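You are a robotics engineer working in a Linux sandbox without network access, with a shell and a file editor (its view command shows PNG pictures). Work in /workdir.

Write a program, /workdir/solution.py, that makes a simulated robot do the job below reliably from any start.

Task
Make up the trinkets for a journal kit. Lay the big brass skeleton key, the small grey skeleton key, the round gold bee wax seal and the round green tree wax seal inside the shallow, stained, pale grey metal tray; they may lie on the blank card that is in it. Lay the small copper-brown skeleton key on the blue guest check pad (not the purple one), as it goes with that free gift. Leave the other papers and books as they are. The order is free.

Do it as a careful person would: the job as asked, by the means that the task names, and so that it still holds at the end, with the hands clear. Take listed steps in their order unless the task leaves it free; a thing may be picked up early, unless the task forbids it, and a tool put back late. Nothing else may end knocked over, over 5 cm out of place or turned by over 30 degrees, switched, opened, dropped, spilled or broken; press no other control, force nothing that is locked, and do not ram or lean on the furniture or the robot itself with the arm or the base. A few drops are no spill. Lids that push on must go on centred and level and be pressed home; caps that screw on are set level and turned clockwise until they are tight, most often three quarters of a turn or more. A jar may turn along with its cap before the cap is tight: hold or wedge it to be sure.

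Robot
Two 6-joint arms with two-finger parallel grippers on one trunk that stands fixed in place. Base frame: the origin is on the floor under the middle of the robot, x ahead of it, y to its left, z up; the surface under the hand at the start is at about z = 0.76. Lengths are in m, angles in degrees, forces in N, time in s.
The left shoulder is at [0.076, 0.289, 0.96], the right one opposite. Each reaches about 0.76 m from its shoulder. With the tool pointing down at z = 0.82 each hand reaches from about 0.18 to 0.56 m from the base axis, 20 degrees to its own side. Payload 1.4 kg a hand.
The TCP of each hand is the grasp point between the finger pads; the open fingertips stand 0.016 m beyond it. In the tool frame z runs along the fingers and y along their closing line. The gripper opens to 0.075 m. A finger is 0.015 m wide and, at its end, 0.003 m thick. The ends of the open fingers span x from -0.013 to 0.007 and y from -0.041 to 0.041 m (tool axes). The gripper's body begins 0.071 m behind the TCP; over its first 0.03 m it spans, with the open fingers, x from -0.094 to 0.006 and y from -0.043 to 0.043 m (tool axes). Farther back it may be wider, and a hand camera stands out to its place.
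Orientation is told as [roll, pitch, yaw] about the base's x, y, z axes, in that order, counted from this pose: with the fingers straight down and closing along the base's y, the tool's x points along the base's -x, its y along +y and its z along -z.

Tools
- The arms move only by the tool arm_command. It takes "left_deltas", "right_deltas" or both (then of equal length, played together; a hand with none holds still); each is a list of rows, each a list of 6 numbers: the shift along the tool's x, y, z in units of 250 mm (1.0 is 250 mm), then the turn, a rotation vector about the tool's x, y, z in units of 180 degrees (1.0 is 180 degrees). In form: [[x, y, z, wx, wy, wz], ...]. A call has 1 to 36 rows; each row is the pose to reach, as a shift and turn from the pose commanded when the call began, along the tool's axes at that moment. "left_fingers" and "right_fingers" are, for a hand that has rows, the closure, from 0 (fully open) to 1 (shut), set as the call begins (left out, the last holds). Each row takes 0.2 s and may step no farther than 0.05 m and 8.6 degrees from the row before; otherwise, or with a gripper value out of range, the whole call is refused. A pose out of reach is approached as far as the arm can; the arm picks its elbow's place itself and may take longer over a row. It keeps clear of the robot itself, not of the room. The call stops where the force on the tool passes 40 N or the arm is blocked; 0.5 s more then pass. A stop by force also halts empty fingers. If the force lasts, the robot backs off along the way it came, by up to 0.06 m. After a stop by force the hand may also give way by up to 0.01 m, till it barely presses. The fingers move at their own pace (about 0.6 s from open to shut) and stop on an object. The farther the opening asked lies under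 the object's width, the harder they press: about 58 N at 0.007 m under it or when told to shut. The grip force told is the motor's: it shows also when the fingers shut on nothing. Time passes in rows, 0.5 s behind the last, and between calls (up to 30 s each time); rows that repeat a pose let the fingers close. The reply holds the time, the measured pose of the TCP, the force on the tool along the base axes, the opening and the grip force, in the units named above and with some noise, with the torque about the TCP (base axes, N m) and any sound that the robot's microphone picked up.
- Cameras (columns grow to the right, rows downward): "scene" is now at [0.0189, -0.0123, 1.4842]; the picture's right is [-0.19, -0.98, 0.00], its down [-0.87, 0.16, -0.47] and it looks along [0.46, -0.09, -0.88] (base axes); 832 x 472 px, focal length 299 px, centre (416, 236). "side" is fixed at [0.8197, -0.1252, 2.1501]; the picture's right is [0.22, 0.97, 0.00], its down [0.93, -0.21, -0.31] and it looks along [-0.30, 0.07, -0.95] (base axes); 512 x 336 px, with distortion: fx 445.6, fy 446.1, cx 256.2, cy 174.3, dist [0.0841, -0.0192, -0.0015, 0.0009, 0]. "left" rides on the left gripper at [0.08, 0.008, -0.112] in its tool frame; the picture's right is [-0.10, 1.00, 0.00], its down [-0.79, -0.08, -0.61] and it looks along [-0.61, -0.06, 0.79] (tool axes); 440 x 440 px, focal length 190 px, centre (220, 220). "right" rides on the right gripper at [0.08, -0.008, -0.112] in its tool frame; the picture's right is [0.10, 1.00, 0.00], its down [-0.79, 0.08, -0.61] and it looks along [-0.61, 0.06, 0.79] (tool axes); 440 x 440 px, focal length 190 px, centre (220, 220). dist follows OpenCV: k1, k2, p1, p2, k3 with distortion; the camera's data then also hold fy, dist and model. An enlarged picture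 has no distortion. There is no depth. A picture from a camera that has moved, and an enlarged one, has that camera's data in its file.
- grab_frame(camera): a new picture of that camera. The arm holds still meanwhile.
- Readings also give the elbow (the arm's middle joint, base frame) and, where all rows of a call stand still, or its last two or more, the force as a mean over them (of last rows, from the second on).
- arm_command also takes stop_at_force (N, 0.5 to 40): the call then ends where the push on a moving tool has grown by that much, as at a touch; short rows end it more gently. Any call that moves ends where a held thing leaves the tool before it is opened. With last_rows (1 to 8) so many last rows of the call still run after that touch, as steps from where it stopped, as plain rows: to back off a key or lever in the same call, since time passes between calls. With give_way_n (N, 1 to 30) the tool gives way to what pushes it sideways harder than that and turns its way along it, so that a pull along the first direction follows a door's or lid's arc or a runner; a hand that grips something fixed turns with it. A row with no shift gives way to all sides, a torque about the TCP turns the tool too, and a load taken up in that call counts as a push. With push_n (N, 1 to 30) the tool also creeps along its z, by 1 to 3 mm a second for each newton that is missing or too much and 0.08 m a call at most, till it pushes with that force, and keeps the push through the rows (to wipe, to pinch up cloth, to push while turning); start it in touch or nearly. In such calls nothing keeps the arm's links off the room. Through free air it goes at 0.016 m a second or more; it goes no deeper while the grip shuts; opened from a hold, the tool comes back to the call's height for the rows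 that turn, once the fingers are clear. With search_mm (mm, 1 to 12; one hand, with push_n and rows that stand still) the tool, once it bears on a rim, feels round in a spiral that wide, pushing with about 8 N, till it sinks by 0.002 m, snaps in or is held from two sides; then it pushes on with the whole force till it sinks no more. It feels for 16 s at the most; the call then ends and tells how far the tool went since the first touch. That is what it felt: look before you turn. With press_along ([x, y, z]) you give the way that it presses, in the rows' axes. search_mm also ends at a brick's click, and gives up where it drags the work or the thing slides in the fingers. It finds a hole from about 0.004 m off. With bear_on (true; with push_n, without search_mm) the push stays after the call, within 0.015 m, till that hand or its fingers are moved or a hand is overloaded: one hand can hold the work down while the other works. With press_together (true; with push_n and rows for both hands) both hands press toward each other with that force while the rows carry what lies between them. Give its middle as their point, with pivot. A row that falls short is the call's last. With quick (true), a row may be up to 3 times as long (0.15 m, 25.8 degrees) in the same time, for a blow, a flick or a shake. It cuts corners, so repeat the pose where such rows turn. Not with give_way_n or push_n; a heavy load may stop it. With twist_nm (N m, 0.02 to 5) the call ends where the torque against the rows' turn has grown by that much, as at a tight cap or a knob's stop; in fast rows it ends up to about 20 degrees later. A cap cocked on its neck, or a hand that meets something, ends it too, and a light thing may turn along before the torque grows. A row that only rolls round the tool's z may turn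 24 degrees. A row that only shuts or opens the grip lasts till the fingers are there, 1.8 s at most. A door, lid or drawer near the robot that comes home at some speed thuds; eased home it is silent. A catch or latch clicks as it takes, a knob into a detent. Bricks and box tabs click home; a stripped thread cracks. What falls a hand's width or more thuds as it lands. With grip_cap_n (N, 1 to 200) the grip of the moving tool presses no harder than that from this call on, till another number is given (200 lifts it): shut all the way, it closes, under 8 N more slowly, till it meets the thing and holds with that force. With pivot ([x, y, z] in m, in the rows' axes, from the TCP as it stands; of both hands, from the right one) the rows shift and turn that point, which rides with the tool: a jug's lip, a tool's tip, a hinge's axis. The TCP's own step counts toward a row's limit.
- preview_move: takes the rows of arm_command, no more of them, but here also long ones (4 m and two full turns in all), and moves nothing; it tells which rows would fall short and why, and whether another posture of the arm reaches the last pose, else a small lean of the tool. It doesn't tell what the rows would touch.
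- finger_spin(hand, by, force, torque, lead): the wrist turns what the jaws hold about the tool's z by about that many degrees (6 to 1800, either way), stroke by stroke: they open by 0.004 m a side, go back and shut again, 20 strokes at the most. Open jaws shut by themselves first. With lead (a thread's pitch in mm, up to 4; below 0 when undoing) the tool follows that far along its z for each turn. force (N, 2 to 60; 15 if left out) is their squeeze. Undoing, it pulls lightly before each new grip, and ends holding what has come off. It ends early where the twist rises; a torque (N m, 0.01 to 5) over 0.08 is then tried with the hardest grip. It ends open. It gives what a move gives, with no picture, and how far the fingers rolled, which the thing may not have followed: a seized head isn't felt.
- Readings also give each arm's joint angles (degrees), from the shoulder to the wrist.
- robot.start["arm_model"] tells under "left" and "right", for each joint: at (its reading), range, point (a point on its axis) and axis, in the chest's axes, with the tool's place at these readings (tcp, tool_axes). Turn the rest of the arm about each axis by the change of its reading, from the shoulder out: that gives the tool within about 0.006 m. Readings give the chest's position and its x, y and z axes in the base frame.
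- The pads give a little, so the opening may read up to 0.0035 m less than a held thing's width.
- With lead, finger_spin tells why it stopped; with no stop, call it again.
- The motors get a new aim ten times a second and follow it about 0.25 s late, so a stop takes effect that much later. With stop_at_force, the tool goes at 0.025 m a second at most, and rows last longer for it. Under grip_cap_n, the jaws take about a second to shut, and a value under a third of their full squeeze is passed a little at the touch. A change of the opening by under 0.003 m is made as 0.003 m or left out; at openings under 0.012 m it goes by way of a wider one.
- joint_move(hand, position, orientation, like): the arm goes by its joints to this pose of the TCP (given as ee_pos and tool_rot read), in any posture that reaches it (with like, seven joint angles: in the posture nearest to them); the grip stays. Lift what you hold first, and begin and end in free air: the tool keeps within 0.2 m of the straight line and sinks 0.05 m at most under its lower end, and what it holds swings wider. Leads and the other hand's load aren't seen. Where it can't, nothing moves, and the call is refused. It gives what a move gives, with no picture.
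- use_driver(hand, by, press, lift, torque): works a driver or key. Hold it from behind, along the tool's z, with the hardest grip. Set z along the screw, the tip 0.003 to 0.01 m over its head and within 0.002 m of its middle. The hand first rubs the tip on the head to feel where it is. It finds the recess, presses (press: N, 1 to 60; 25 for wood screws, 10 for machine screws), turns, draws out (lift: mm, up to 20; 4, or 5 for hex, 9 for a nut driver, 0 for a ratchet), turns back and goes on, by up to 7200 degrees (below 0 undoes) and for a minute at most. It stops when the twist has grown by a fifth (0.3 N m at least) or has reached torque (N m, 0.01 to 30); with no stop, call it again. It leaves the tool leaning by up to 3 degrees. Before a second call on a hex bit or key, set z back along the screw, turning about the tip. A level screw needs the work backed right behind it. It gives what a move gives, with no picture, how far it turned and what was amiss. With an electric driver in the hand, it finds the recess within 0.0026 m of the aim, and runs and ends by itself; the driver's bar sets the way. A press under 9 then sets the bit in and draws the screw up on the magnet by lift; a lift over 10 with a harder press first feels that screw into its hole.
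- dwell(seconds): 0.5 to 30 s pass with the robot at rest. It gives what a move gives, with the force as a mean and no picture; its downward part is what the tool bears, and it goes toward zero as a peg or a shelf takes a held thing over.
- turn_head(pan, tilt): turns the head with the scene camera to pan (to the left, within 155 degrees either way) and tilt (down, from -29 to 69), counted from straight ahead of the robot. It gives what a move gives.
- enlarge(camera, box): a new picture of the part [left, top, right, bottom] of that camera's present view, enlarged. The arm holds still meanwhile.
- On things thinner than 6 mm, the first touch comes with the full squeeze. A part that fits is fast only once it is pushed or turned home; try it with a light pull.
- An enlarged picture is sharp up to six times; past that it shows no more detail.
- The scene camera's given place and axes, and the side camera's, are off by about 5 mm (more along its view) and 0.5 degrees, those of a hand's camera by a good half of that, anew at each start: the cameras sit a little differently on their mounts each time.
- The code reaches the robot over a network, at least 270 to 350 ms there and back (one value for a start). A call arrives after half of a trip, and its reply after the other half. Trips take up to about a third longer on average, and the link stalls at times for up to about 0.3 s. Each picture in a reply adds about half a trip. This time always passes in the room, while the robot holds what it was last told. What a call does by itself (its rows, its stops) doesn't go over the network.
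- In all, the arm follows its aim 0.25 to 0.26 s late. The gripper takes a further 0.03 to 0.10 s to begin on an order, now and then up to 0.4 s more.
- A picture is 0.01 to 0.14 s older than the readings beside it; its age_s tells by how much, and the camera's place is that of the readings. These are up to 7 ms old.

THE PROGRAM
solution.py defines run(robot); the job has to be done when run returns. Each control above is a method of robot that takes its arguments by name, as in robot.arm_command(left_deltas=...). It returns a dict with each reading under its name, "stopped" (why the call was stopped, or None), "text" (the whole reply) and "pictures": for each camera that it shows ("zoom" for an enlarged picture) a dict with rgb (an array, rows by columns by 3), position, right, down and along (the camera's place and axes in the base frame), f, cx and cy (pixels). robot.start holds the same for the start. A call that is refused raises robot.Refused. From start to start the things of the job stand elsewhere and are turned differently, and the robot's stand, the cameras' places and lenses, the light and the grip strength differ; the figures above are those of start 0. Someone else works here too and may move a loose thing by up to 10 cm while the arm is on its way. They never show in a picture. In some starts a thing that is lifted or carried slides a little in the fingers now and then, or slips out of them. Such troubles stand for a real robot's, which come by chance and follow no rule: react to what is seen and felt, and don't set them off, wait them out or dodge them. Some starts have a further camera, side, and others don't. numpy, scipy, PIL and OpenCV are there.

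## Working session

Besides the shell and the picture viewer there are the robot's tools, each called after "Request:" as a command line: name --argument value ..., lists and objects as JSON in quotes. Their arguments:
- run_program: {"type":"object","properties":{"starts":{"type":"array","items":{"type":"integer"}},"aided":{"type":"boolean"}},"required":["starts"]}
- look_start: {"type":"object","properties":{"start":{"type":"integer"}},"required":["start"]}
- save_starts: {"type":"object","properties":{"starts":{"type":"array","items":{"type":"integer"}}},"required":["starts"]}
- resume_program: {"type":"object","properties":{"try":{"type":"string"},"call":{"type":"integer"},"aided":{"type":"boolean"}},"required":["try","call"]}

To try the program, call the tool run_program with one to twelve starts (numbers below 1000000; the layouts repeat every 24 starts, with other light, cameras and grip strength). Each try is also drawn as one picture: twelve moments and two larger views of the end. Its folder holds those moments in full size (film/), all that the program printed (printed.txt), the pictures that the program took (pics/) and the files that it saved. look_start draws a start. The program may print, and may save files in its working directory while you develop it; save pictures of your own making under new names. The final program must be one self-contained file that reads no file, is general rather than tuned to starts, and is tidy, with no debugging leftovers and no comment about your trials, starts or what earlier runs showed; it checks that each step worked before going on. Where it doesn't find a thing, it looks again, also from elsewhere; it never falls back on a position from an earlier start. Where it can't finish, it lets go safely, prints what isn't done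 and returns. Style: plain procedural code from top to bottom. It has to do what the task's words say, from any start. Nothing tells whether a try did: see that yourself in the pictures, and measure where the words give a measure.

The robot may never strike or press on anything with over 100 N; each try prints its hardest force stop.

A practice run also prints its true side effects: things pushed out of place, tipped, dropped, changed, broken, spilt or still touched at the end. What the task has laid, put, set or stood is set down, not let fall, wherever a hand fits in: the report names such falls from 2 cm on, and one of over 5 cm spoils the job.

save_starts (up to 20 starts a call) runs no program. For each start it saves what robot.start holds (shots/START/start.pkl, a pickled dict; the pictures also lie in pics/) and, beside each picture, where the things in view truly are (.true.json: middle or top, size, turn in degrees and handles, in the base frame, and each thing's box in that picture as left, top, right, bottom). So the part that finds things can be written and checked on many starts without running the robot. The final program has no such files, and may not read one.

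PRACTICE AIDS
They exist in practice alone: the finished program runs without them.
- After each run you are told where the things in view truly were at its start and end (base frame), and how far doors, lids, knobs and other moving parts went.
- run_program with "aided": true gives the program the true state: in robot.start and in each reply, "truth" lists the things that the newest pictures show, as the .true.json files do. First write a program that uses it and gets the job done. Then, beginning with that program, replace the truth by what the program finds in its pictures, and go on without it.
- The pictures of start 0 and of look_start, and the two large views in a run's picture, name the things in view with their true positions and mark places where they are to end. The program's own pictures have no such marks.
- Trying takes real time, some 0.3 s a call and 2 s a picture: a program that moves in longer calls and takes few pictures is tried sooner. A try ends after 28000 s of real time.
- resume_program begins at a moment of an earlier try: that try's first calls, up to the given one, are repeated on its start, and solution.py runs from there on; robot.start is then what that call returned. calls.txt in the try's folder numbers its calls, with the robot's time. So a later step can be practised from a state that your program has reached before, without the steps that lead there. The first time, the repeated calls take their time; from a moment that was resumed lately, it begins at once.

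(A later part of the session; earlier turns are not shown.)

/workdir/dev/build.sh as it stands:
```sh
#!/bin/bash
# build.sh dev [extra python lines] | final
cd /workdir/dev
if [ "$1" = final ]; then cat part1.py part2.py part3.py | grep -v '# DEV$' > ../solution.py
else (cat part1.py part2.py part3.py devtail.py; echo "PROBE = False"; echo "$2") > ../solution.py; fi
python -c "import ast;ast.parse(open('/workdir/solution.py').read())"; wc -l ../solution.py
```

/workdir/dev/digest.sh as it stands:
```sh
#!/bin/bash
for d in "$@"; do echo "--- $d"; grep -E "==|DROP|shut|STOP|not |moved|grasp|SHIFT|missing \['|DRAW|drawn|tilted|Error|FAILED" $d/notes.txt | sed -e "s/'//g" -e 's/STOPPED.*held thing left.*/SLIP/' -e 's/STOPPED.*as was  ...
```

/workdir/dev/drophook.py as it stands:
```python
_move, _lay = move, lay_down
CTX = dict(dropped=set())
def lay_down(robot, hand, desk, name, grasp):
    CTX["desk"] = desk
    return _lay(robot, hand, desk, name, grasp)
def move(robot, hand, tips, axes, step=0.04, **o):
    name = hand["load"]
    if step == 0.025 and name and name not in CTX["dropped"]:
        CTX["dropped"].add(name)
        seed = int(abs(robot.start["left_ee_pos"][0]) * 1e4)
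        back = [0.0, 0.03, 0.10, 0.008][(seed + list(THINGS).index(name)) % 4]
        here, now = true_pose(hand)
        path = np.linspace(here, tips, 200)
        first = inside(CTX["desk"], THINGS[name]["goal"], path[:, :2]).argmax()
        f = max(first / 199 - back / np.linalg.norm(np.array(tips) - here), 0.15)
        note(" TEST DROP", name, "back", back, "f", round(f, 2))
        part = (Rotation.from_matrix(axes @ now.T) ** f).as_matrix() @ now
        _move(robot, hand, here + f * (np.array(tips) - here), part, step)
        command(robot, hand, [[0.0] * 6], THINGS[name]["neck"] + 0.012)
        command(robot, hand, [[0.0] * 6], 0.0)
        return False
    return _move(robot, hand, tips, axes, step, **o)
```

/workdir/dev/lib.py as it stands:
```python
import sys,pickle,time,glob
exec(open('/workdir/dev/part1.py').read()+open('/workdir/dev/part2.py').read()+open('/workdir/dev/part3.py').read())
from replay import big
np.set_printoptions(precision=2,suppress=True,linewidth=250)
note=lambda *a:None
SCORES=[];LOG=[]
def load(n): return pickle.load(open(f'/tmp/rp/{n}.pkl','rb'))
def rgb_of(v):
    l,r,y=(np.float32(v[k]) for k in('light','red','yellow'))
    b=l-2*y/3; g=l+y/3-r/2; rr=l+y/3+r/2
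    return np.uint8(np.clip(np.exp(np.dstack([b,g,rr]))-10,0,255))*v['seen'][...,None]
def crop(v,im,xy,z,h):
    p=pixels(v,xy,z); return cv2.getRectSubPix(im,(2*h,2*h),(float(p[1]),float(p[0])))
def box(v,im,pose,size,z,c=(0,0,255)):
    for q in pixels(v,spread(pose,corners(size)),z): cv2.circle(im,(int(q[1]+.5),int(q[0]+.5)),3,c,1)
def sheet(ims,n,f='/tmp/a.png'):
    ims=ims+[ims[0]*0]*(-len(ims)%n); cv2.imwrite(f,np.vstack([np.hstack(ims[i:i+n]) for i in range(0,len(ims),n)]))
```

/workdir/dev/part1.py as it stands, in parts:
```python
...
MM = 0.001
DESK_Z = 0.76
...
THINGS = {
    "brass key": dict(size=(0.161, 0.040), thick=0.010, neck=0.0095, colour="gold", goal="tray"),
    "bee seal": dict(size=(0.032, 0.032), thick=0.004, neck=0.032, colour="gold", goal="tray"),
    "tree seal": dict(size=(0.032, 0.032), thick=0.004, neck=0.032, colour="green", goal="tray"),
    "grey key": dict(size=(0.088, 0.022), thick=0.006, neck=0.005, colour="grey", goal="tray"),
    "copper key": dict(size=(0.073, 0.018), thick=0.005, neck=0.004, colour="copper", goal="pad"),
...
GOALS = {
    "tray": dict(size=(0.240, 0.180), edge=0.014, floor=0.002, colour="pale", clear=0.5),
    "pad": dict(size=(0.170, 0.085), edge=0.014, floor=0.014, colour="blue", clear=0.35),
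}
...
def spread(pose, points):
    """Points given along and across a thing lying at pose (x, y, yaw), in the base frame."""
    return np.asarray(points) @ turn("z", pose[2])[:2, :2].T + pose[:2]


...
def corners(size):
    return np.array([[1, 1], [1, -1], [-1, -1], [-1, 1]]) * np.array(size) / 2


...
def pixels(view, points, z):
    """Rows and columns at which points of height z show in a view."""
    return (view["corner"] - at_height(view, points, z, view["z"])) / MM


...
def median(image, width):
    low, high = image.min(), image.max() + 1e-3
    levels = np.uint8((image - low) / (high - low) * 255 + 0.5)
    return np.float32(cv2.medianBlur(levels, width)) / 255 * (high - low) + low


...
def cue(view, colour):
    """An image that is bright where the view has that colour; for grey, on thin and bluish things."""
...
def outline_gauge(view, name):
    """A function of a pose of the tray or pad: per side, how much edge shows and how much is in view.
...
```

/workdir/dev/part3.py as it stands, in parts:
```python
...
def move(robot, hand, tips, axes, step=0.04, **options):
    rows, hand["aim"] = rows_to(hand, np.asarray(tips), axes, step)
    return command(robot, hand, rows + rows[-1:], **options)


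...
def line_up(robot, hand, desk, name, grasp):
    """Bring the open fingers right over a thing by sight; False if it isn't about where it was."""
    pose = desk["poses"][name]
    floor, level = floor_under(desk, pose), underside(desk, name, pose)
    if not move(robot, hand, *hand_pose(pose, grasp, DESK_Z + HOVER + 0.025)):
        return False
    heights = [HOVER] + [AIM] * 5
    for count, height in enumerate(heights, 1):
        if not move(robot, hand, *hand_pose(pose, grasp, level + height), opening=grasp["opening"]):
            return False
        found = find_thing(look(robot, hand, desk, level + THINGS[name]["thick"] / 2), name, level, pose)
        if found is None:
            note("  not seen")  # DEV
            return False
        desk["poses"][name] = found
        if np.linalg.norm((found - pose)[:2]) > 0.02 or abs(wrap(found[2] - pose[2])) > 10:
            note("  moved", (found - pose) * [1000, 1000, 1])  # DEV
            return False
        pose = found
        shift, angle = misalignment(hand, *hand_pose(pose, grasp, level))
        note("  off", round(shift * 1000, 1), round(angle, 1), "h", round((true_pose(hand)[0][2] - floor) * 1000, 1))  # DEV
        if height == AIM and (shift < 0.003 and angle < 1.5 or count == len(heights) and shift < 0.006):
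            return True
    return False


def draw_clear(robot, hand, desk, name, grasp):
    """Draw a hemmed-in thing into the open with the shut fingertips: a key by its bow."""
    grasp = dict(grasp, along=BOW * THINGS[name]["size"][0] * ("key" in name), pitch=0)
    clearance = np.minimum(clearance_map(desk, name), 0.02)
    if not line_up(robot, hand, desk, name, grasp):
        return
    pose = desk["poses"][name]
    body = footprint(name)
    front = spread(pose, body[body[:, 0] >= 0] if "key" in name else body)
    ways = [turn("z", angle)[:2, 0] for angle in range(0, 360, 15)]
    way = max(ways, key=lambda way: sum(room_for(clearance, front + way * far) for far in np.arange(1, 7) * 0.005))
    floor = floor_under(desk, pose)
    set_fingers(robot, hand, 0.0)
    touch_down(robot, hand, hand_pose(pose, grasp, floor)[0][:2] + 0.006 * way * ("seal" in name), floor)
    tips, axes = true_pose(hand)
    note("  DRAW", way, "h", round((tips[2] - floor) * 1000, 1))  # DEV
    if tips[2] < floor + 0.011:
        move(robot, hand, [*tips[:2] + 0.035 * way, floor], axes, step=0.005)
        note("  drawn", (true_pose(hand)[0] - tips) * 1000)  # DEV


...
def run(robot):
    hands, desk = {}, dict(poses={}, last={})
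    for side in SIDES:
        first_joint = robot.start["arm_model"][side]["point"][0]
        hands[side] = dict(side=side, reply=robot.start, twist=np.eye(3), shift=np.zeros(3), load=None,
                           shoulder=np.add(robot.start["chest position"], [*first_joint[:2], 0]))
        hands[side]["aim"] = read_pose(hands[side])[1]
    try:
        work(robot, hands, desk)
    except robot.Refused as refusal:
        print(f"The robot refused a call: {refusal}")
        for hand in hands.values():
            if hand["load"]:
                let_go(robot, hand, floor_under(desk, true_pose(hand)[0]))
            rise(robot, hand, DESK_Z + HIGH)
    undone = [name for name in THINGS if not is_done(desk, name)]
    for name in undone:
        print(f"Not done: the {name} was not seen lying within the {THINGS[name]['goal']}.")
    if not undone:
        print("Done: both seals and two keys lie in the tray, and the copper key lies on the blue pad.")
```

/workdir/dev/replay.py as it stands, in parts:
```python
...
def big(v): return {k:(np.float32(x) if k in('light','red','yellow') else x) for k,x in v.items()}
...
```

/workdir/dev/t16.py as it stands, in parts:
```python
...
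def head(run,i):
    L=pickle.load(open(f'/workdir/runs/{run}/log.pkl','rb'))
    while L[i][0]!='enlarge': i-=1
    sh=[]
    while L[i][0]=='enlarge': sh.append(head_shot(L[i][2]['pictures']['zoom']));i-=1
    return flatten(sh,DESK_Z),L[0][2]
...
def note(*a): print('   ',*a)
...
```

Request:
resume_program --try "011_start5" --call 126 --aided true

```text
start 5: the program ran to its end; ended at 212 s after 2 calls; force stops 0; side effects: bee wax seal was let fall 3 cm into its place; picture: runs/012_start5/film.png
truly, at the start (base frame, m): brass skeleton key middle [0.455, 0.2, 0.765], turned 102.0 degrees; dyeing tray top [0.382, -0.054, 0.762], turned -61.0 degrees; bee wax seal middle [0.277, 0.19, 0.762], turned -33.0 degrees; tree wax seal middle [0.376, 0.214, 0.762], turned 92.0 degrees; small skeleton key middle [0.453, -0.265, 0.763], turned 70.0 degrees; small skeleton key middle [0.308, -0.252, 0.762], turned 39.0 degrees; guest check pad middle [0.63, -0.247, 0.771], turned -126.0 degrees; dyeing tray middle [0.382, -0.054, 0.767], turned -61.0 degrees; blank dyeing card middle [0.382, -0.054, 0.762], turned -58.0 degrees; manila tag card middle [0.624, 0.116, 0.767], turned -80.0 degrees; grey receipt card middle [0.624, 0.063, 0.768], turned -92.0 degrees; sleigh envelope middle [0.604, -0.024, 0.765], turned -113.0 degrees; top check of the blue pad middle [0.625, -0.244, 0.774], turned to -0.0 degrees (shut 0.0, open 170.0); top check of the purple pad middle [0.633, -0.243, 0.767], turned to -0.0 degrees (shut 0.0, open 170.0); postage stamp middle [0.656, 0.091, 0.77], turned -125.0 degrees; guest check pad middle [0.638, -0.245, 0.764], turned -115.0 degrees
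truly, at the end (base frame, m): brass skeleton key middle [0.386, 0.114, 0.765], turned 140.0 degrees; dyeing tray top [0.382, -0.054, 0.762], turned -61.0 degrees; bee wax seal middle [0.339, 0.096, 0.762], turned -18.0 degrees; tree wax seal middle [0.376, 0.214, 0.762], turned 92.0 degrees; small skeleton key middle [0.453, -0.265, 0.763], turned 70.0 degrees; small skeleton key middle [0.308, -0.252, 0.762], turned 39.0 degrees; guest check pad middle [0.63, -0.247, 0.771], turned -126.0 degrees; blank dyeing card middle [0.382, -0.054, 0.762], turned -58.0 degrees; dyeing tray middle [0.382, -0.054, 0.767], turned -61.0 degrees; manila tag card middle [0.624, 0.116, 0.767], turned -80.0 degrees; grey receipt card middle [0.624, 0.063, 0.768], turned -92.0 degrees; sleigh envelope middle [0.604, -0.024, 0.765], turned -113.0 degrees; postage stamp middle [0.656, 0.091, 0.77], turned -125.0 degrees; postage stamp middle [0.661, 0.068, 0.771], turned -111.0 degrees; vellum stamp envelope middle [0.673, 0.085, 0.771], turned -97.0 degrees; postage stamp middle [0.671, 0.1, 0.77], turned -63.0 degrees
truly, parts that move: top check of the blue pad turns from 0 (shut) to 170 (open) degrees: -0 at the start, -0 to -0 on the way, -0 at the end; top check of the purple pad turns from 0 (shut) to 170 (open) degrees: -0 at the start, -0 to -0 on the way, -0 at the end; red diamond book cover turns from 0 (shut) to 178 (open) degrees: -0 at the start, -0 to -0 on the way, -0 at the end; black album cover turns from 0 (shut) to 178 (open) degrees: -0 at the start, -0 to -0 on the way, -0 at the end
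[-5.1 16.5  1.1] [2.5, -4.4, 3.7] None
[-22.   33.9  16.9] [0.7, -0.4, -1.7] None
```

```bash
cd /workdir/dev; python - <<'E'
def sub(s,a,b):
    assert s.count(a)==1,a
    return s.replace(a,b)
s=open('part3.py').read()
s=sub(s,'''        move(robot, hand, [*tips[:2] + 0.035 * way, floor], axes, step=0.005)
''','''        move(robot, hand, tips + [*0.04 * way, 0.007], axes, step=0.005)  # The rise lightens the push.
''')
s=sub(s,'''        if found is None:
            note("  not seen")  # DEV
            return False
        desk["poses"][name] = found
''','''        if found is None and desk["missed"] != name:
            note("  not seen")  # DEV
            desk["missed"] = name
            return False
        if found is None: note("  not seen, blind")  # DEV
        found = desk["poses"][name] = pose if found is None else found
''')
s=sub(s,'''    """Bring the open fingers right over a thing by sight; False if it isn't about where it was."""
''','''    """Bring the open fingers right over a thing by sight; False if it isn't about where it was.

    If the hand's camera misses a thing that the head has since found again, the map has to do.
    """
''')
s=sub(s,'dict(poses={}, last={})','dict(poses={}, last={}, missed=None)')
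open('part3.py','w').write(s)
E
./build.sh dev "$(cat drophook.py)"
```

```text
1073 ../solution.py
```

Request:
run_program --starts '[2,6,7,8,9,10]' --aided true

```text
start 2: the program ran to its end; ended at 798 s after 421 calls; force stops 0; side effects: small skeleton key was let fall 2 cm into its place; picture: runs/013_start2/film.png
truly, at the start (base frame, m): brass skeleton key middle [0.481, 0.231, 0.765], turned -95.0 degrees; dyeing tray top [0.365, -0.026, 0.762], turned -152.0 degrees; bee wax seal middle [0.318, 0.254, 0.762], turned -178.0 degrees; tree wax seal middle [0.267, 0.249, 0.762], turned 67.0 degrees; small skeleton key middle [0.425, -0.239, 0.763], turned 106.0 degrees; small skeleton key middle [0.254, -0.232, 0.762], turned -137.0 degrees; guest check pad middle [0.63, -0.247, 0.771], turned -126.0 degrees; dyeing tray middle [0.365, -0.026, 0.767], turned -152.0 degrees; blank dyeing card middle [0.365, -0.026, 0.762], turned -149.0 degrees; sleigh envelope middle [0.604, -0.024, 0.765], turned -113.0 degrees; top check of the blue pad middle [0.625, -0.244, 0.774], turned to -0.0 degrees (shut 0.0, open 170.0); top check of the purple pad middle [0.633, -0.243, 0.767], turned to -0.0 degrees (shut 0.0, open 170.0); guest check pad middle [0.638, -0.245, 0.764], turned -115.0 degrees; teddy bear envelope middle [0.643, -0.032, 0.765], turned -113.0 degrees; black album cover middle [0.576, -0.381, 0.771], turned to -0.0 degrees (shut 0.0, open 178.0); black album middle [0.576, -0.384, 0.766], turned 88.0 degrees
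truly, at the end (base frame, m): brass skeleton key middle [0.365, -0.006, 0.768], turned -150.0 degrees; dyeing tray top [0.365, -0.027, 0.762], turned -152.0 degrees; bee wax seal middle [0.401, -0.046, 0.764], turned -127.0 degrees; tree wax seal middle [0.318, -0.102, 0.764], turned 8.0 degrees; small skeleton key middle [0.395, -0.11, 0.776], turned -168.0 degrees; small skeleton key middle [0.606, -0.234, 0.776], turned -66.0 degrees; guest check pad middle [0.63, -0.247, 0.771], turned -126.0 degrees
truly, parts that move: top check of the blue pad turns from 0 (shut) to 170 (open) degrees: -0 at the start, -0 to -0 on the way, -0 at the end; top check of the purple pad turns from 0 (shut) to 170 (open) degrees: -0 at the start, -0 to -0 on the way, -0 at the end; black album cover turns from 0 (shut) to 178 (open) degrees: -0 at the start, -0 to -0 on the way, -0 at the end; red diamond book cover turns from 0 (shut) to 178 (open) degrees: -0 at the start, -0 to -0 on the way, -0 at the end
Not done: the grey key was not seen lying within the tray.
calls 422 cpu 206 attempts 12

start 6: the program ran to its end; ended at 609 s after 366 calls; force stops 0; side effects: none; picture: runs/013_start6/film.png
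truly, at the start (base frame, m): brass skeleton key middle [0.463, 0.266, 0.765], turned 109.0 degrees; dyeing tray top [0.329, -0.09, 0.762], turned -21.0 degrees; bee wax seal middle [0.421, 0.143, 0.762], turned -38.0 degrees; tree wax seal middle [0.318, 0.288, 0.762], turned 171.0 degrees; small skeleton key middle [0.439, -0.354, 0.763], turned -130.0 degrees; small skeleton key middle [0.297, -0.269, 0.762], turned -41.0 degrees; guest check pad middle [0.63, -0.297, 0.771], turned -126.0 degrees; dyeing tray middle [0.329, -0.09, 0.767], turned -21.0 degrees; blank dyeing card middle [0.329, -0.09, 0.762], turned -18.0 degrees; sleigh envelope middle [0.604, -0.074, 0.765], turned -113.0 degrees; top check of the blue pad middle [0.625, -0.294, 0.774], turned to -0.0 degrees (shut 0.0, open 170.0); top check of the purple pad middle [0.633, -0.293, 0.767], turned to -0.0 degrees (shut 0.0, open 170.0); guest check pad middle [0.638, -0.295, 0.764], turned -115.0 degrees; teddy bear envelope middle [0.643, -0.082, 0.765], turned -113.0 degrees; black album cover middle [0.576, -0.431, 0.771], turned to -0.0 degrees (shut 0.0, open 178.0); black album middle [0.576, -0.434, 0.766], turned 88.0 degrees
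truly, at the end (base frame, m): brass skeleton key middle [0.328, -0.071, 0.768], turned 157.0 degrees; dyeing tray top [0.329, -0.09, 0.762], turned -21.0 degrees; bee wax seal middle [0.283, -0.11, 0.764], turned -27.0 degrees; tree wax seal middle [0.24, -0.105, 0.764], turned 151.0 degrees; small skeleton key middle [0.346, -0.119, 0.765], turned 149.0 degrees; small skeleton key middle [0.616, -0.284, 0.776], turned -55.0 degrees; guest check pad middle [0.63, -0.297, 0.771], turned -126.0 degrees
truly, parts that move: top check of the blue pad turns from 0 (shut) to 170 (open) degrees: -0 at the start, -0 to -0 on the way, -0 at the end; top check of the purple pad turns from 0 (shut) to 170 (open) degrees: -0 at the start, -0 to -0 on the way, -0 at the end; black album cover turns from 0 (shut) to 178 (open) degrees: -0 at the start, -0 to -0 on the way, -0 at the end; red diamond book cover turns from 0 (shut) to 178 (open) degrees: -0 at the start, -0 to -0 on the way, -0 at the end
Done: both seals and two keys lie in the tray, and the copper key lies on the blue pad.
calls 367 cpu 108 attempts 14

start 7: the program ran to its end; ended at 538 s after 333 calls; force stops 0; side effects: none; picture: runs/013_start7/film.png
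truly, at the start (base frame, m): brass skeleton key middle [0.431, 0.297, 0.765], turned 171.0 degrees; dyeing tray top [0.363, -0.022, 0.762], turned -153.0 degrees; bee wax seal middle [0.277, 0.157, 0.762], turned 3.0 degrees; tree wax seal middle [0.398, 0.227, 0.762], turned -119.0 degrees; small skeleton key middle [0.43, -0.234, 0.763], turned -102.0 degrees; small skeleton key middle [0.363, -0.242, 0.762], turned 120.0 degrees; guest check pad middle [0.63, -0.247, 0.771], turned -126.0 degrees; dyeing tray middle [0.363, -0.022, 0.767], turned -153.0 degrees; blank dyeing card middle [0.363, -0.022, 0.762], turned -150.0 degrees; sleigh envelope middle [0.604, -0.024, 0.765], turned -113.0 degrees; manila tag card middle [0.624, 0.116, 0.767], turned -80.0 degrees; grey receipt card middle [0.624, 0.063, 0.768], turned -92.0 degrees; top check of the blue pad middle [0.625, -0.244, 0.774], turned to -0.0 degrees (shut 0.0, open 170.0); top check of the purple pad middle [0.633, -0.243, 0.767], turned to -0.0 degrees (shut 0.0, open 170.0); guest check pad middle [0.638, -0.245, 0.764], turned -115.0 degrees; teddy bear envelope middle [0.643, -0.032, 0.765], turned -113.0 degrees
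truly, at the end (base frame, m): brass skeleton key middle [0.365, 0.0, 0.768], turned -149.0 degrees; dyeing tray top [0.363, -0.023, 0.762], turned -153.0 degrees; bee wax seal middle [0.41, -0.038, 0.764], turned 71.0 degrees; tree wax seal middle [0.365, -0.071, 0.764], turned -17.0 degrees; small skeleton key middle [0.273, -0.038, 0.765], turned -59.0 degrees; small skeleton key middle [0.603, -0.224, 0.776], turned 108.0 degrees; guest check pad middle [0.63, -0.247, 0.771], turned -126.0 degrees
truly, parts that move: top check of the blue pad turns from 0 (shut) to 170 (open) degrees: -0 at the start, -0 to -0 on the way, -0 at the end; top check of the purple pad turns from 0 (shut) to 170 (open) degrees: -0 at the start, -0 to -0 on the way, -0 at the end; black album cover turns from 0 (shut) to 178 (open) degrees: -0 at the start, -0 to -0 on the way, -0 at the end; red diamond book cover turns from 0 (shut) to 178 (open) degrees: -0 at the start, -0 to -0 on the way, -0 at the end
Done: both seals and two keys lie in the tray, and the copper key lies on the blue pad.
calls 334 cpu 80 attempts 13

start 8: the program ran to its end; ended at 590 s after 356 calls; force stops 0; side effects: none; picture: runs/013_start8/film.png
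truly, at the start (base frame, m): brass skeleton key middle [0.429, 0.236, 0.765], turned -42.0 degrees; dyeing tray top [0.368, -0.018, 0.762], turned 107.0 degrees; bee wax seal middle [0.302, 0.247, 0.762], turned 20.0 degrees; tree wax seal middle [0.459, 0.344, 0.762], turned 56.0 degrees; small skeleton key middle [0.361, -0.269, 0.763], turned 27.0 degrees; small skeleton key middle [0.27, -0.277, 0.762], turned 79.0 degrees; guest check pad middle [0.63, -0.247, 0.771], turned -126.0 degrees; dyeing tray middle [0.368, -0.018, 0.767], turned 107.0 degrees; blank dyeing card middle [0.368, -0.018, 0.762], turned 110.0 degrees; sleigh envelope middle [0.604, -0.024, 0.765], turned -113.0 degrees; top check of the blue pad middle [0.625, -0.244, 0.774], turned to -0.0 degrees (shut 0.0, open 170.0); teddy bear envelope middle [0.643, -0.032, 0.765], turned -113.0 degrees; top check of the purple pad middle [0.633, -0.243, 0.767], turned to -0.0 degrees (shut 0.0, open 170.0); guest check pad middle [0.638, -0.245, 0.764], turned -115.0 degrees; grey receipt card middle [0.624, 0.063, 0.768], turned -92.0 degrees; black album cover middle [0.576, -0.381, 0.771], turned to -0.0 degrees (shut 0.0, open 178.0)
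truly, at the end (base frame, m): brass skeleton key middle [0.386, 0.001, 0.768], turned -74.0 degrees; dyeing tray top [0.375, -0.013, 0.762], turned 106.0 degrees; bee wax seal middle [0.325, 0.016, 0.764], turned 17.0 degrees; tree wax seal middle [0.339, -0.034, 0.764], turned 20.0 degrees; small skeleton key middle [0.374, -0.118, 0.765], turned 6.0 degrees; small skeleton key middle [0.612, -0.233, 0.776], turned 130.0 degrees; guest check pad middle [0.63, -0.247, 0.771], turned -126.0 degrees
truly, parts that move: top check of the blue pad turns from 0 (shut) to 170 (open) degrees: -0 at the start, -0 to -0 on the way, -0 at the end; top check of the purple pad turns from 0 (shut) to 170 (open) degrees: -0 at the start, -0 to -0 on the way, -0 at the end; black album cover turns from 0 (shut) to 178 (open) degrees: -0 at the start, -0 to -0 on the way, -0 at the end; red diamond book cover turns from 0 (shut) to 178 (open) degrees: -0 at the start, -0 to -0 on the way, -0 at the end
Done: both seals and two keys lie in the tray, and the copper key lies on the blue pad.
calls 357 cpu 113 attempts 13

start 9: the program ran to its end; ended at 875 s after 504 calls; force stops 0; side effects: none; picture: runs/013_start9/film.png
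truly, at the start (base frame, m): brass skeleton key middle [0.402, 0.274, 0.765], turned -3.0 degrees; dyeing tray top [0.305, -0.071, 0.762], turned 93.0 degrees; bee wax seal middle [0.344, 0.142, 0.762], turned 92.0 degrees; tree wax seal middle [0.264, 0.093, 0.762], turned 177.0 degrees; small skeleton key middle [0.333, -0.353, 0.763], turned 98.0 degrees; small skeleton key middle [0.233, -0.352, 0.762], turned -61.0 degrees; guest check pad middle [0.58, -0.297, 0.771], turned -126.0 degrees; dyeing tray middle [0.305, -0.071, 0.767], turned 93.0 degrees; blank dyeing card middle [0.305, -0.071, 0.762], turned 96.0 degrees; top check of the blue pad middle [0.575, -0.294, 0.774], turned to -0.0 degrees (shut 0.0, open 170.0); top check of the purple pad middle [0.583, -0.293, 0.767], turned to -0.0 degrees (shut 0.0, open 170.0); guest check pad middle [0.588, -0.295, 0.764], turned -115.0 degrees; black album cover middle [0.526, -0.431, 0.771], turned to -0.0 degrees (shut 0.0, open 178.0); sleigh envelope middle [0.554, -0.074, 0.765], turned -113.0 degrees; black album middle [0.526, -0.434, 0.766], turned 88.0 degrees; manila tag card middle [0.574, 0.066, 0.767], turned -80.0 degrees
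truly, at the end (base frame, m): brass skeleton key middle [0.264, -0.066, 0.768], turned -94.0 degrees; dyeing tray top [0.303, -0.084, 0.762], turned 93.0 degrees; bee wax seal middle [0.341, 0.005, 0.764], turned 69.0 degrees; tree wax seal middle [0.297, -0.04, 0.764], turned -180.0 degrees; small skeleton key middle [0.32, -0.137, 0.765], turned -85.0 degrees; small skeleton key middle [0.56, -0.281, 0.776], turned -51.0 degrees; guest check pad middle [0.581, -0.295, 0.771], turned -127.0 degrees
truly, parts that move: top check of the blue pad turns from 0 (shut) to 170 (open) degrees: -0 at the start, -0 to -0 on the way, -0 at the end; top check of the purple pad turns from 0 (shut) to 170 (open) degrees: -0 at the start, -0 to -0 on the way, -0 at the end; black album cover turns from 0 (shut) to 178 (open) degrees: -0 at the start, -0 to -0 on the way, -0 at the end; red diamond book cover turns from 0 (shut) to 178 (open) degrees: -0 at the start, -0 to -0 on the way, -0 at the end
Done: both seals and two keys lie in the tray, and the copper key lies on the blue pad.
calls 505 cpu 171 attempts 21

start 10: the program ran to its end; ended at 648 s after 355 calls; force stops 0; side effects: small skeleton key was let fall 2 cm into its place; picture: runs/013_start10/film.png
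truly, at the start (base frame, m): brass skeleton key middle [0.481, 0.152, 0.765], turned 90.0 degrees; dyeing tray top [0.305, -0.102, 0.762], turned -85.0 degrees; bee wax seal middle [0.311, 0.055, 0.762], turned 176.0 degrees; tree wax seal middle [0.282, 0.177, 0.762], turned 131.0 degrees; small skeleton key middle [0.414, -0.321, 0.763], turned -77.0 degrees; small skeleton key middle [0.269, -0.266, 0.762], turned -159.0 degrees; guest check pad middle [0.63, -0.297, 0.771], turned -126.0 degrees; dyeing tray middle [0.305, -0.102, 0.767], turned -85.0 degrees; blank dyeing card middle [0.305, -0.102, 0.762], turned -82.0 degrees; top check of the blue pad middle [0.625, -0.294, 0.774], turned to -0.0 degrees (shut 0.0, open 170.0); black album cover middle [0.576, -0.431, 0.771], turned to -0.0 degrees (shut 0.0, open 178.0); top check of the purple pad middle [0.633, -0.293, 0.767], turned to -0.0 degrees (shut 0.0, open 170.0); black album middle [0.576, -0.434, 0.766], turned 88.0 degrees; guest check pad middle [0.638, -0.295, 0.764], turned -115.0 degrees; sleigh envelope middle [0.604, -0.074, 0.765], turned -113.0 degrees; teddy bear envelope middle [0.643, -0.082, 0.765], turned -113.0 degrees
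truly, at the end (base frame, m): brass skeleton key middle [0.317, -0.085, 0.768], turned 92.0 degrees; dyeing tray top [0.305, -0.102, 0.762], turned -85.0 degrees; bee wax seal middle [0.257, -0.054, 0.764], turned -165.0 degrees; tree wax seal middle [0.264, -0.112, 0.764], turned 106.0 degrees; small skeleton key middle [0.391, -0.22, 0.775], turned -82.0 degrees; small skeleton key middle [0.611, -0.284, 0.776], turned 129.0 degrees; guest check pad middle [0.63, -0.297, 0.771], turned -126.0 degrees
truly, parts that move: top check of the blue pad turns from 0 (shut) to 170 (open) degrees: -0 at the start, -0 to -0 on the way, -0 at the end; black album cover turns from 0 (shut) to 178 (open) degrees: -0 at the start, -0 to -0 on the way, -0 at the end; top check of the purple pad turns from 0 (shut) to 170 (open) degrees: -0 at the start, -0 to -0 on the way, -0 at the end; red diamond book cover turns from 0 (shut) to 178 (open) degrees: -0 at the start, -0 to -0 on the way, -0 at the end
Not done: the grey key was not seen lying within the tray.
calls 356 cpu 132 attempts 18
```

```bash
cd /workdir; dev/digest.sh runs/013_start{2,10} | grep -E "^---|grey" | cut -c1-330; dev/digest.sh runs/013_start9 | cut -c1-200;  dev/digest.sh runs/013_start{6,7,8} | grep -E "^---|DRAW|not|miss|tilt" | cut -c1-200; grep -h " ease" runs/013_start*/notes.txt | awk '{printf "%s ",$3}'
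```

```text
--- runs/013_start2
[187] == grey key 0 [ 420.4 -231.1 106.5]| grasp 180,-0.002,0 r0.083| shut 0.0034| DROP 0 f 0.84| tilted grey key 0.0| miss [grey key]| tilted grey key 0.0| miss [grey key]| tilted grey key 0.0| tilted grey key 0.0| tilted grey key 0.0| tilted grey key 0.0| tilted grey key 0.0| tilted grey key 0.0| tilted grey key 0.0| tilted gr
[242] == grey key 1 [0. 0. 0.]| tilted grey key 0.0| miss [grey key]| tilted grey key 0.0| miss [grey key]| tilted grey key 0.0| tilted grey key 0.0| tilted grey key 0.0| tilted grey key 0.0| tilted grey key 0.0| tilted grey key 0.0| tilted grey key 0.0| tilted grey key 0.0|
[276] == copper key 0 [ 251.3 -221.8 223.8]| grasp 180,-0.001,0 r0.018| shut 0.0023| DROP 0.03 f 0.72| tilted grey key 0.0| miss [grey key]| tilted grey key 0.0| miss [grey key]| tilted grey key 0.0| tilted grey key 0.0| tilted grey key 0.0| tilted grey key 0.0| tilted grey key 0.0| tilted grey key 0.0| tilted grey key 0.0| tilt
[329] == copper key 1 [ 496.8 -214.3 284. ]| grasp 180,-0.001,0 r0.015| shut 0.0023| tilted grey key 0.0| miss [grey key]| tilted grey key 0.0| miss [grey key]| tilted grey key 0.0| tilted grey key 0.0| tilted grey key 0.0| tilted grey key 0.0| tilted grey key 0.0| tilted grey key 0.0| tilted grey key 0.0| tilted grey key 0.0|
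[388] == grey key 5 [0. 0. 0.]| tilted grey key 0.0| miss [grey key]| tilted grey key 0.0| miss [grey key]| tilted grey key 0.0| tilted grey key 0.0| tilted grey key 0.0| tilted grey key 0.0| tilted grey key 0.0| tilted grey key 0.0| tilted grey key 0.0| tilted grey key 0.0|
--- runs/013_start10
[201] == grey key 0 [ 416.9 -318.3 283.5]| grasp 0,-0.002,0 r0.071| shut 0.0034| DROP 0 f 0.66|
[224] == grey key 1 [ 397. -214.5 266.8]| grasp 0,-0.002,0 r0.0| moved [-4.4 0.2 13. ]|
[235] == grey key 2 [ 397. -214.3 266.8]| grasp 0,-0.002,0 r0.0| moved [-4.2 0.2 13.1]|
[246] == grey key 3 [ 397. -214.3 266.7]| grasp 0,-0.002,0 r0.0| moved [-4.3 0.2 12.9]|
[312] == grey key 4 [ 397. -214.2 266.8]| grasp 180,-0.002,0 r0.0| moved [-3.1 -4.9 11.6]|
[323] == grey key 5 [ 397. -214.3 266.8]| grasp 180,-0.002,-8 r0.0| moved [-3.2 -4.6 11.6]|
[334] == grey key 6 [ 397. -214.3 266.9]| grasp 180,-0.002,8 r0.0| moved [-3.1 -4.7 11.6]|
[345] == grey key 7 [ 397. -214.3 266.8]| grasp 180,-0.002,8 r0.0| moved [-3.2 -4.4 11.7]|
--- runs/013_start9

[11] == brass key 0 [398.2 277.5 -2.4]| grasp 0,-0.003,0 r0.057| shut 0.0074| DROP 0.008 f 0.66|
[35] == brass key 1 [359. 55. 305.6]| grasp 0,-0.003,0 r0.0| tilted brass key 0.87| moved [-25.6 36.7 -5.8]|
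[49] == brass key 2 [354.1 55.3 303.3]| grasp 0,-0.035,0 r0.012| tilted brass key 0.0| not seen|
[60] == brass key 3 [354.1 55.3 303.3]| grasp 0,-0.003,0 r0.0| tilted brass key 0.86| moved [-23.9 32.9 -2. ]|
[71] == bee seal 0 [339.4 143.1 0. ]| grasp 45,0,0 r0.013| shut 0.0302| DROP 0 f 0.62|
[97] == bee seal 1 [326.9 50.2 -0. ]| grasp 330,0,0 r0.0| fs| DRAW [-0. -1.] h 6.1| drawn [ -0.5 -34.5 -2. ]|
[121] == bee seal 2 [324.7 64.4 0. ]| grasp 225,0,0 r0.0| fs| DRAW [-1. 0.] h 22.7|
[141] == bee seal 3 [323.6 63.8 0. ]| grasp 0,0,0 r0.0| fs| DRAW [-1. 0.] h 11.6|
[160] == tree seal 0 [258.8 94.1 0. ]| grasp 330,0,0 r0.012| shut 0.0302| DROP 0.03 f 0.26|
[184] == tree seal 1 [267.6 62.5 -0. ]| grasp 270,0,0 r0.008| shut 0.031|
[215] == grey key 0 [ 328.2 -356.4 98.6]| grasp 180,-0.002,0 r0.065| shut 0.0032| DROP 0.1 f 0.23|
[239] == grey key 1 [ 323.9 -302.3 103.6]| grasp 180,-0.002,0 r0.081| shut 0.0034|
[268] == copper key 0 [ 225.3 -354.6 300. ]| grasp 0,-0.001,0 r0.131| fs| shut 0.0025| DROP 0.008 f 0.81|
[292] == copper key 1 [ 495.8 -301.4 316.5]| grasp 0,-0.001,0 r0.0| fs| DRAW [-0.9 -0.5] h 6.7| drawn [-13.5 -11.7 -4.3]| tilted copper key 0.86|
[317] == copper key 2 [ 490.1 -302.4 333.7]| grasp 0,-0.001,0 r0.0| fs| DRAW [-0.7 -0.7] h 4.6| drawn [-16.8 -19. 1. ]|
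[347] == copper key 3 [ 472.7 -323.5 329.5]| grasp 0,-0.001,0 r0.01| shut 0.0025|
[376] == brass key 4 [349.6 53.2 299.1]| grasp 0,-0.003,8 r0.0| DRAW [-0.3 -1. ] h 11.9|
[403] == brass key 5 [343.3 55.1 294.5]| grasp 0,-0.003,-8 r0.0| tilted brass key 0.0| not seen, blind| tilted brass key 0.0| not seen, blind| fs| DRAW [-0.3 -1. ] h 30.1|
[422] == brass key 6 [354.2 56.5 286.8]| grasp 0,0.013,0 r0.0| fs| DRAW [-0. -1.] h 22.7|
[445] == brass key 7 [351.5 54.1 276.2]| grasp 0,0.029,0 r0.005| tilted brass key 0.0| not seen, blind| tilted brass key 0.0| not seen, blind| shut 0.0093|
[475] == bee seal 4 [324.5 64.2 0. ]| grasp 270,0,-8 r0.01| shut 0.03|
--- runs/013_start6
[138] == tree seal 1 [268.5 42.9 -0. ]| grasp 345,0,0 r0.0| fs| DRAW [0.5 0.9] h 11.5|
[158] == tree seal 2 [269. 43.1 -0. ]| grasp 60,0,0 r0.003| DRAW [0.3 1. ] h 3.5| drawn [12.6 26.8 0.1]|
[229] == grey key 1 [ 390.8 -223.2 172.6]| grasp 180,-0.002,0 r0.0| DRAW [-0.5 -0.9] h 5.0| drawn [-12.3 -24.8 -4.5]|
[257] == grey key 2 [ 390.4 -226.5 171. ]| grasp 180,-0.002,0 r0.0| DRAW [-0.5 -0.9] h 4.9| drawn [-15.7 -27.7 -4.1]|
--- runs/013_start7
[155] == tree seal 1 [386.1 101.1 0. ]| grasp 30,0,0 r0.001| fs| DRAW [-0.5 0.9] h 11.9|
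[175] == tree seal 2 [386.1 101.3 -0. ]| grasp 300,0,0 r0.001| fs| DRAW [-0.5 0.9] h 4.7| drawn [-16.2 27.4 -0.7]|
--- runs/013_start8
[34] == brass key 1 [413.7 125.3 309.6]| grasp 0,-0.003,0 r0.0| fs| DRAW [-0.9 -0.5] h 29.9|
[110] == bee seal 1 [324.6 109.2 0. ]| grasp 345,0,0 r0.0| fs| DRAW [-0.3 1. ] h 13.7|
[129] == bee seal 2 [323.7 110.1 0. ]| grasp 345,0,0 r0.0| fs| DRAW [-0.3 1. ] h 4.6| drawn [-11.1 34.8 -0.1]|
[247] == grey key 1 [ 364.2 -237.4 25.9]| grasp 0,-0.002,0 r0.069| shut 0.0034| GOAL SHIFT [ 5. -10. 0.]| tilted grey key 0.0| miss [grey key]| tilted grey key 0.0| miss [grey key]| tilted grey key 0.
0.3 1.3 2.5 5.3 2.1 2.7 1.8 0.5 3.8 2.5 2.3 0.3 1.0 0.1 2.3 2.9 0.8 1.2 0.6 0.4 0.7 0.7 1.3 0.4 0.6 1.1 0.7 0.0 
```

```bash
cd /workdir/dev; grep -n -A12 "== grey key 1" ../runs/013_start8/notes.txt | cut -c1-120 | tail -7;  grep -E "^\[2[6-9]" ../runs/013_start8/notes.txt | grep -E "spot|off|SHIFT|look|down|ease|survey"| cut -c1-120 | head -9; cat > t20.py <<'E'
from lib import *
exec(open('t16.py').read().split('ims=[]')[0])
ims=[]
for run,i,name,c in [('013_start2',212,'grey key',(.395,-.11)),('013_start10',224,'grey key',(.391,-.22)),('013_start8',279,'grey key',(.374,-.118)),('013_start9',35,'brass key',(.359,.055)),('013_start8',34,'brass key',(.413,.125))]:
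    v,_=head(run,i);cu=cue(v,THINGS[name]['colour']);h=100 if 'brass' in name else 66
    a=crop(v,rgb_of(v),np.array(c),DESK_Z,h);b=crop(v,np.uint8(np.clip((cu-np.median(cu))*400+60,0,255)),np.array(c),DESK_Z,h)
    ims.append(cv2.resize(np.vstack([a,np.dstack([b]*3)]),(300,600),interpolation=cv2.INTER_CUBIC))
sheet(ims,5)
E
python t20.py
```

```text
145-[255]   down lost 3.6 at [1.7 0.  0.6] F [-0.6  0.3  4.2]
146-[256]   shut 0.0034 59.2
147-[258]   lifted 0.0034 [ 364.2 -237.8  795.6]
148-[259]  spot [-90.  30.] -100 roll 0 swing -20
149-[261]   look 0 (118, 135, 0.0) [1.2 0.5 2.3] [ 0.4 -4.5  1.2]
150-[261]   GOAL SHIFT [  5. -10.   0.]
151-[261]   off [-0.6  5.3  5.5] 1.2 0.0034
[261]   look 0 (118, 135, 0.0) [1.2 0.5 2.3] [ 0.4 -4.5  1.2]
[261]   GOAL SHIFT [  5. -10.   0.]
[261]   off [-0.6  5.3  5.5] 1.2 0.0034
[263]   down lost 3.7 at [1.4 0.9 0.7] F [-1.6  1.2  3.6]
[266]   ease 0.7 [-3.  -2.3  1.9]
[274] survey missing ['grey key'] done ['bras', 'bee ', 'tree']
[282] survey missing ['grey key'] done ['bras', 'bee ', 'tree']
[285]   look 0 (323, 325, 0.0) [-0.4 -0.9 -0.2] [ 1.3 -2.7  0.4]
[287]   look 0 (363, 365, 0.0) [-0.4 -0.7  0.1] [ 1.1 -1.   1. ]
```

View /tmp/a.png

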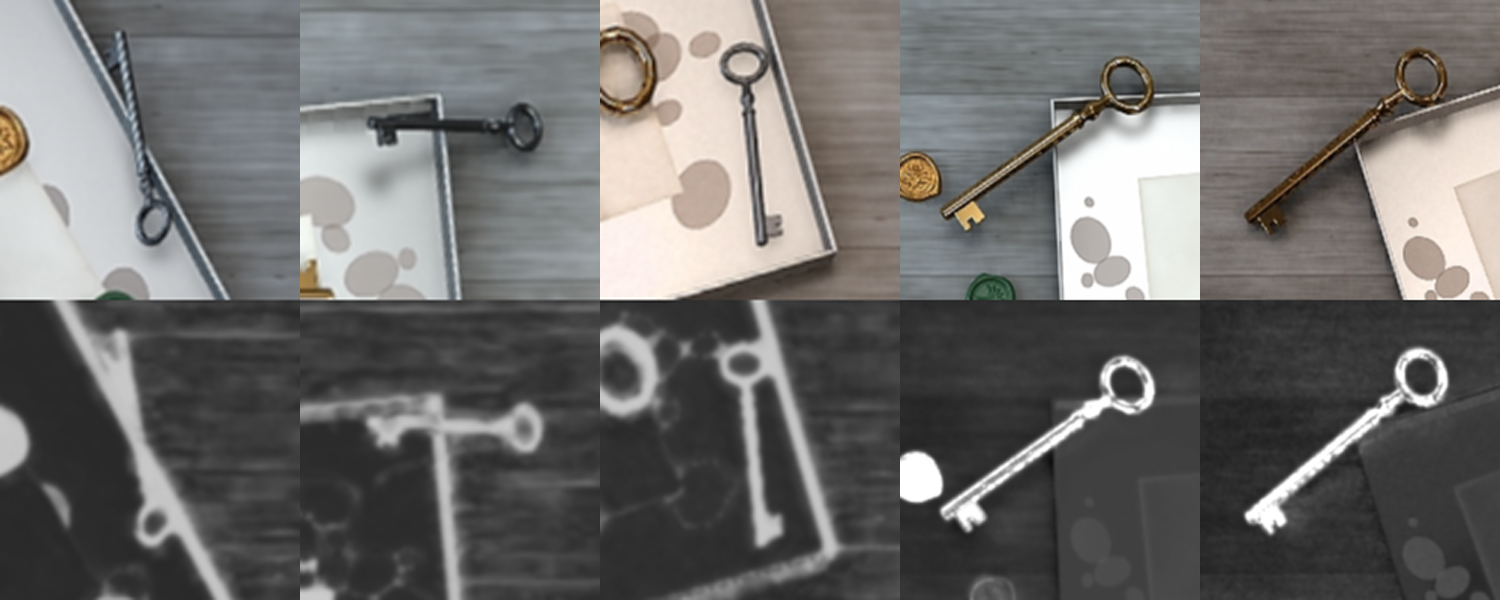

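```bash
cd /workdir/dev; python replay.py ../runs/013_start8 ../runs/013_start2 ../runs/013_start10 ../runs/013_start9 >/dev/null; mv /tmp/rp/013* /tmp/rp2/; cat > t21.py <<'E'
from lib import *
e=[e for e in pickle.load(open('/tmp/rp2/013_start8.pkl','rb')) if e['fn']=='goal_shift' and e['r'].any()][0]
v=big(e['view']);n,p=e['a'];G=outline_gauge(v,n)
for s in([0,0,0],e['r']):
    ed,sh=np.stack([G(p+s,g,either_way=True) for g in np.arange(-5,6)*MM],axis=1);print(p+s,sh.min(0));print((ed/np.maximum(sh,1)).T)
im=rgb_of(v).copy();cv2.polylines(im,[np.int32(pixels(v,spread(p,corners(GOALS[n]['size'])),.774)[:,::-1]+.5)],True,(0,0,255),1);cv2.imwrite('/tmp/a.png',cv2.resize(im,None,fx=1.4,fy=1.4))
E
python t21.py
```

```text
Still running in the background as job /tmp/bash_jobs.1000/919e180f563c (pid 3945).
```

View /tmp/a.png

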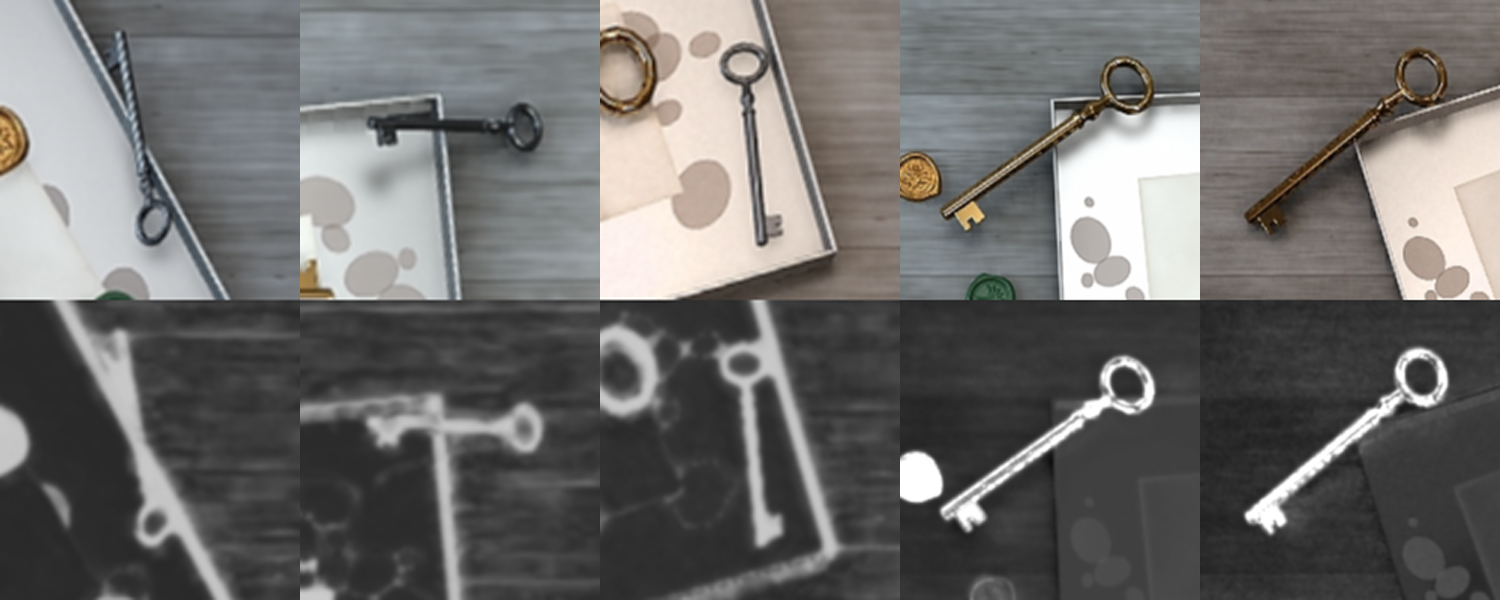

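```bash
cat /tmp/bash_jobs.1000/919e180f563c/stdout; nproc
```

```text
[  0.38  -0.01 106.38] [17.    0.   18.36 28.  ]
[[ 0.11  0.11  0.12  0.12  0.13  0.14  0.15  0.15  0.15  0.15  0.14]
 [ 0.    0.    0.    0.    0.    0.    0.    0.    0.    0.    0.  ]
 [-0.53 -0.74 -0.29  0.61  0.98  1.    1.    0.78 -0.43 -0.65 -0.64]
 [ 0.4   0.39  0.15  0.42  0.63  0.99  1.    0.99  0.2  -0.78 -0.92]]
[  0.38  -0.02 106.38] [17.    0.   22.   30.15]
[[0.51 0.47 0.35 0.11 0.04 0.07 0.12 0.17 0.17 0.16 0.15]
 [0.   0.   0.   0.   0.   0.   0.   0.   0.   0.   0.  ]
 [0.44 0.65 0.65 0.65 0.63 0.62 0.6  0.59 0.58 0.58 0.57]
 [0.35 0.38 0.4  0.39 0.16 0.4  0.61 0.96 0.98 0.97 0.15]]
2
```

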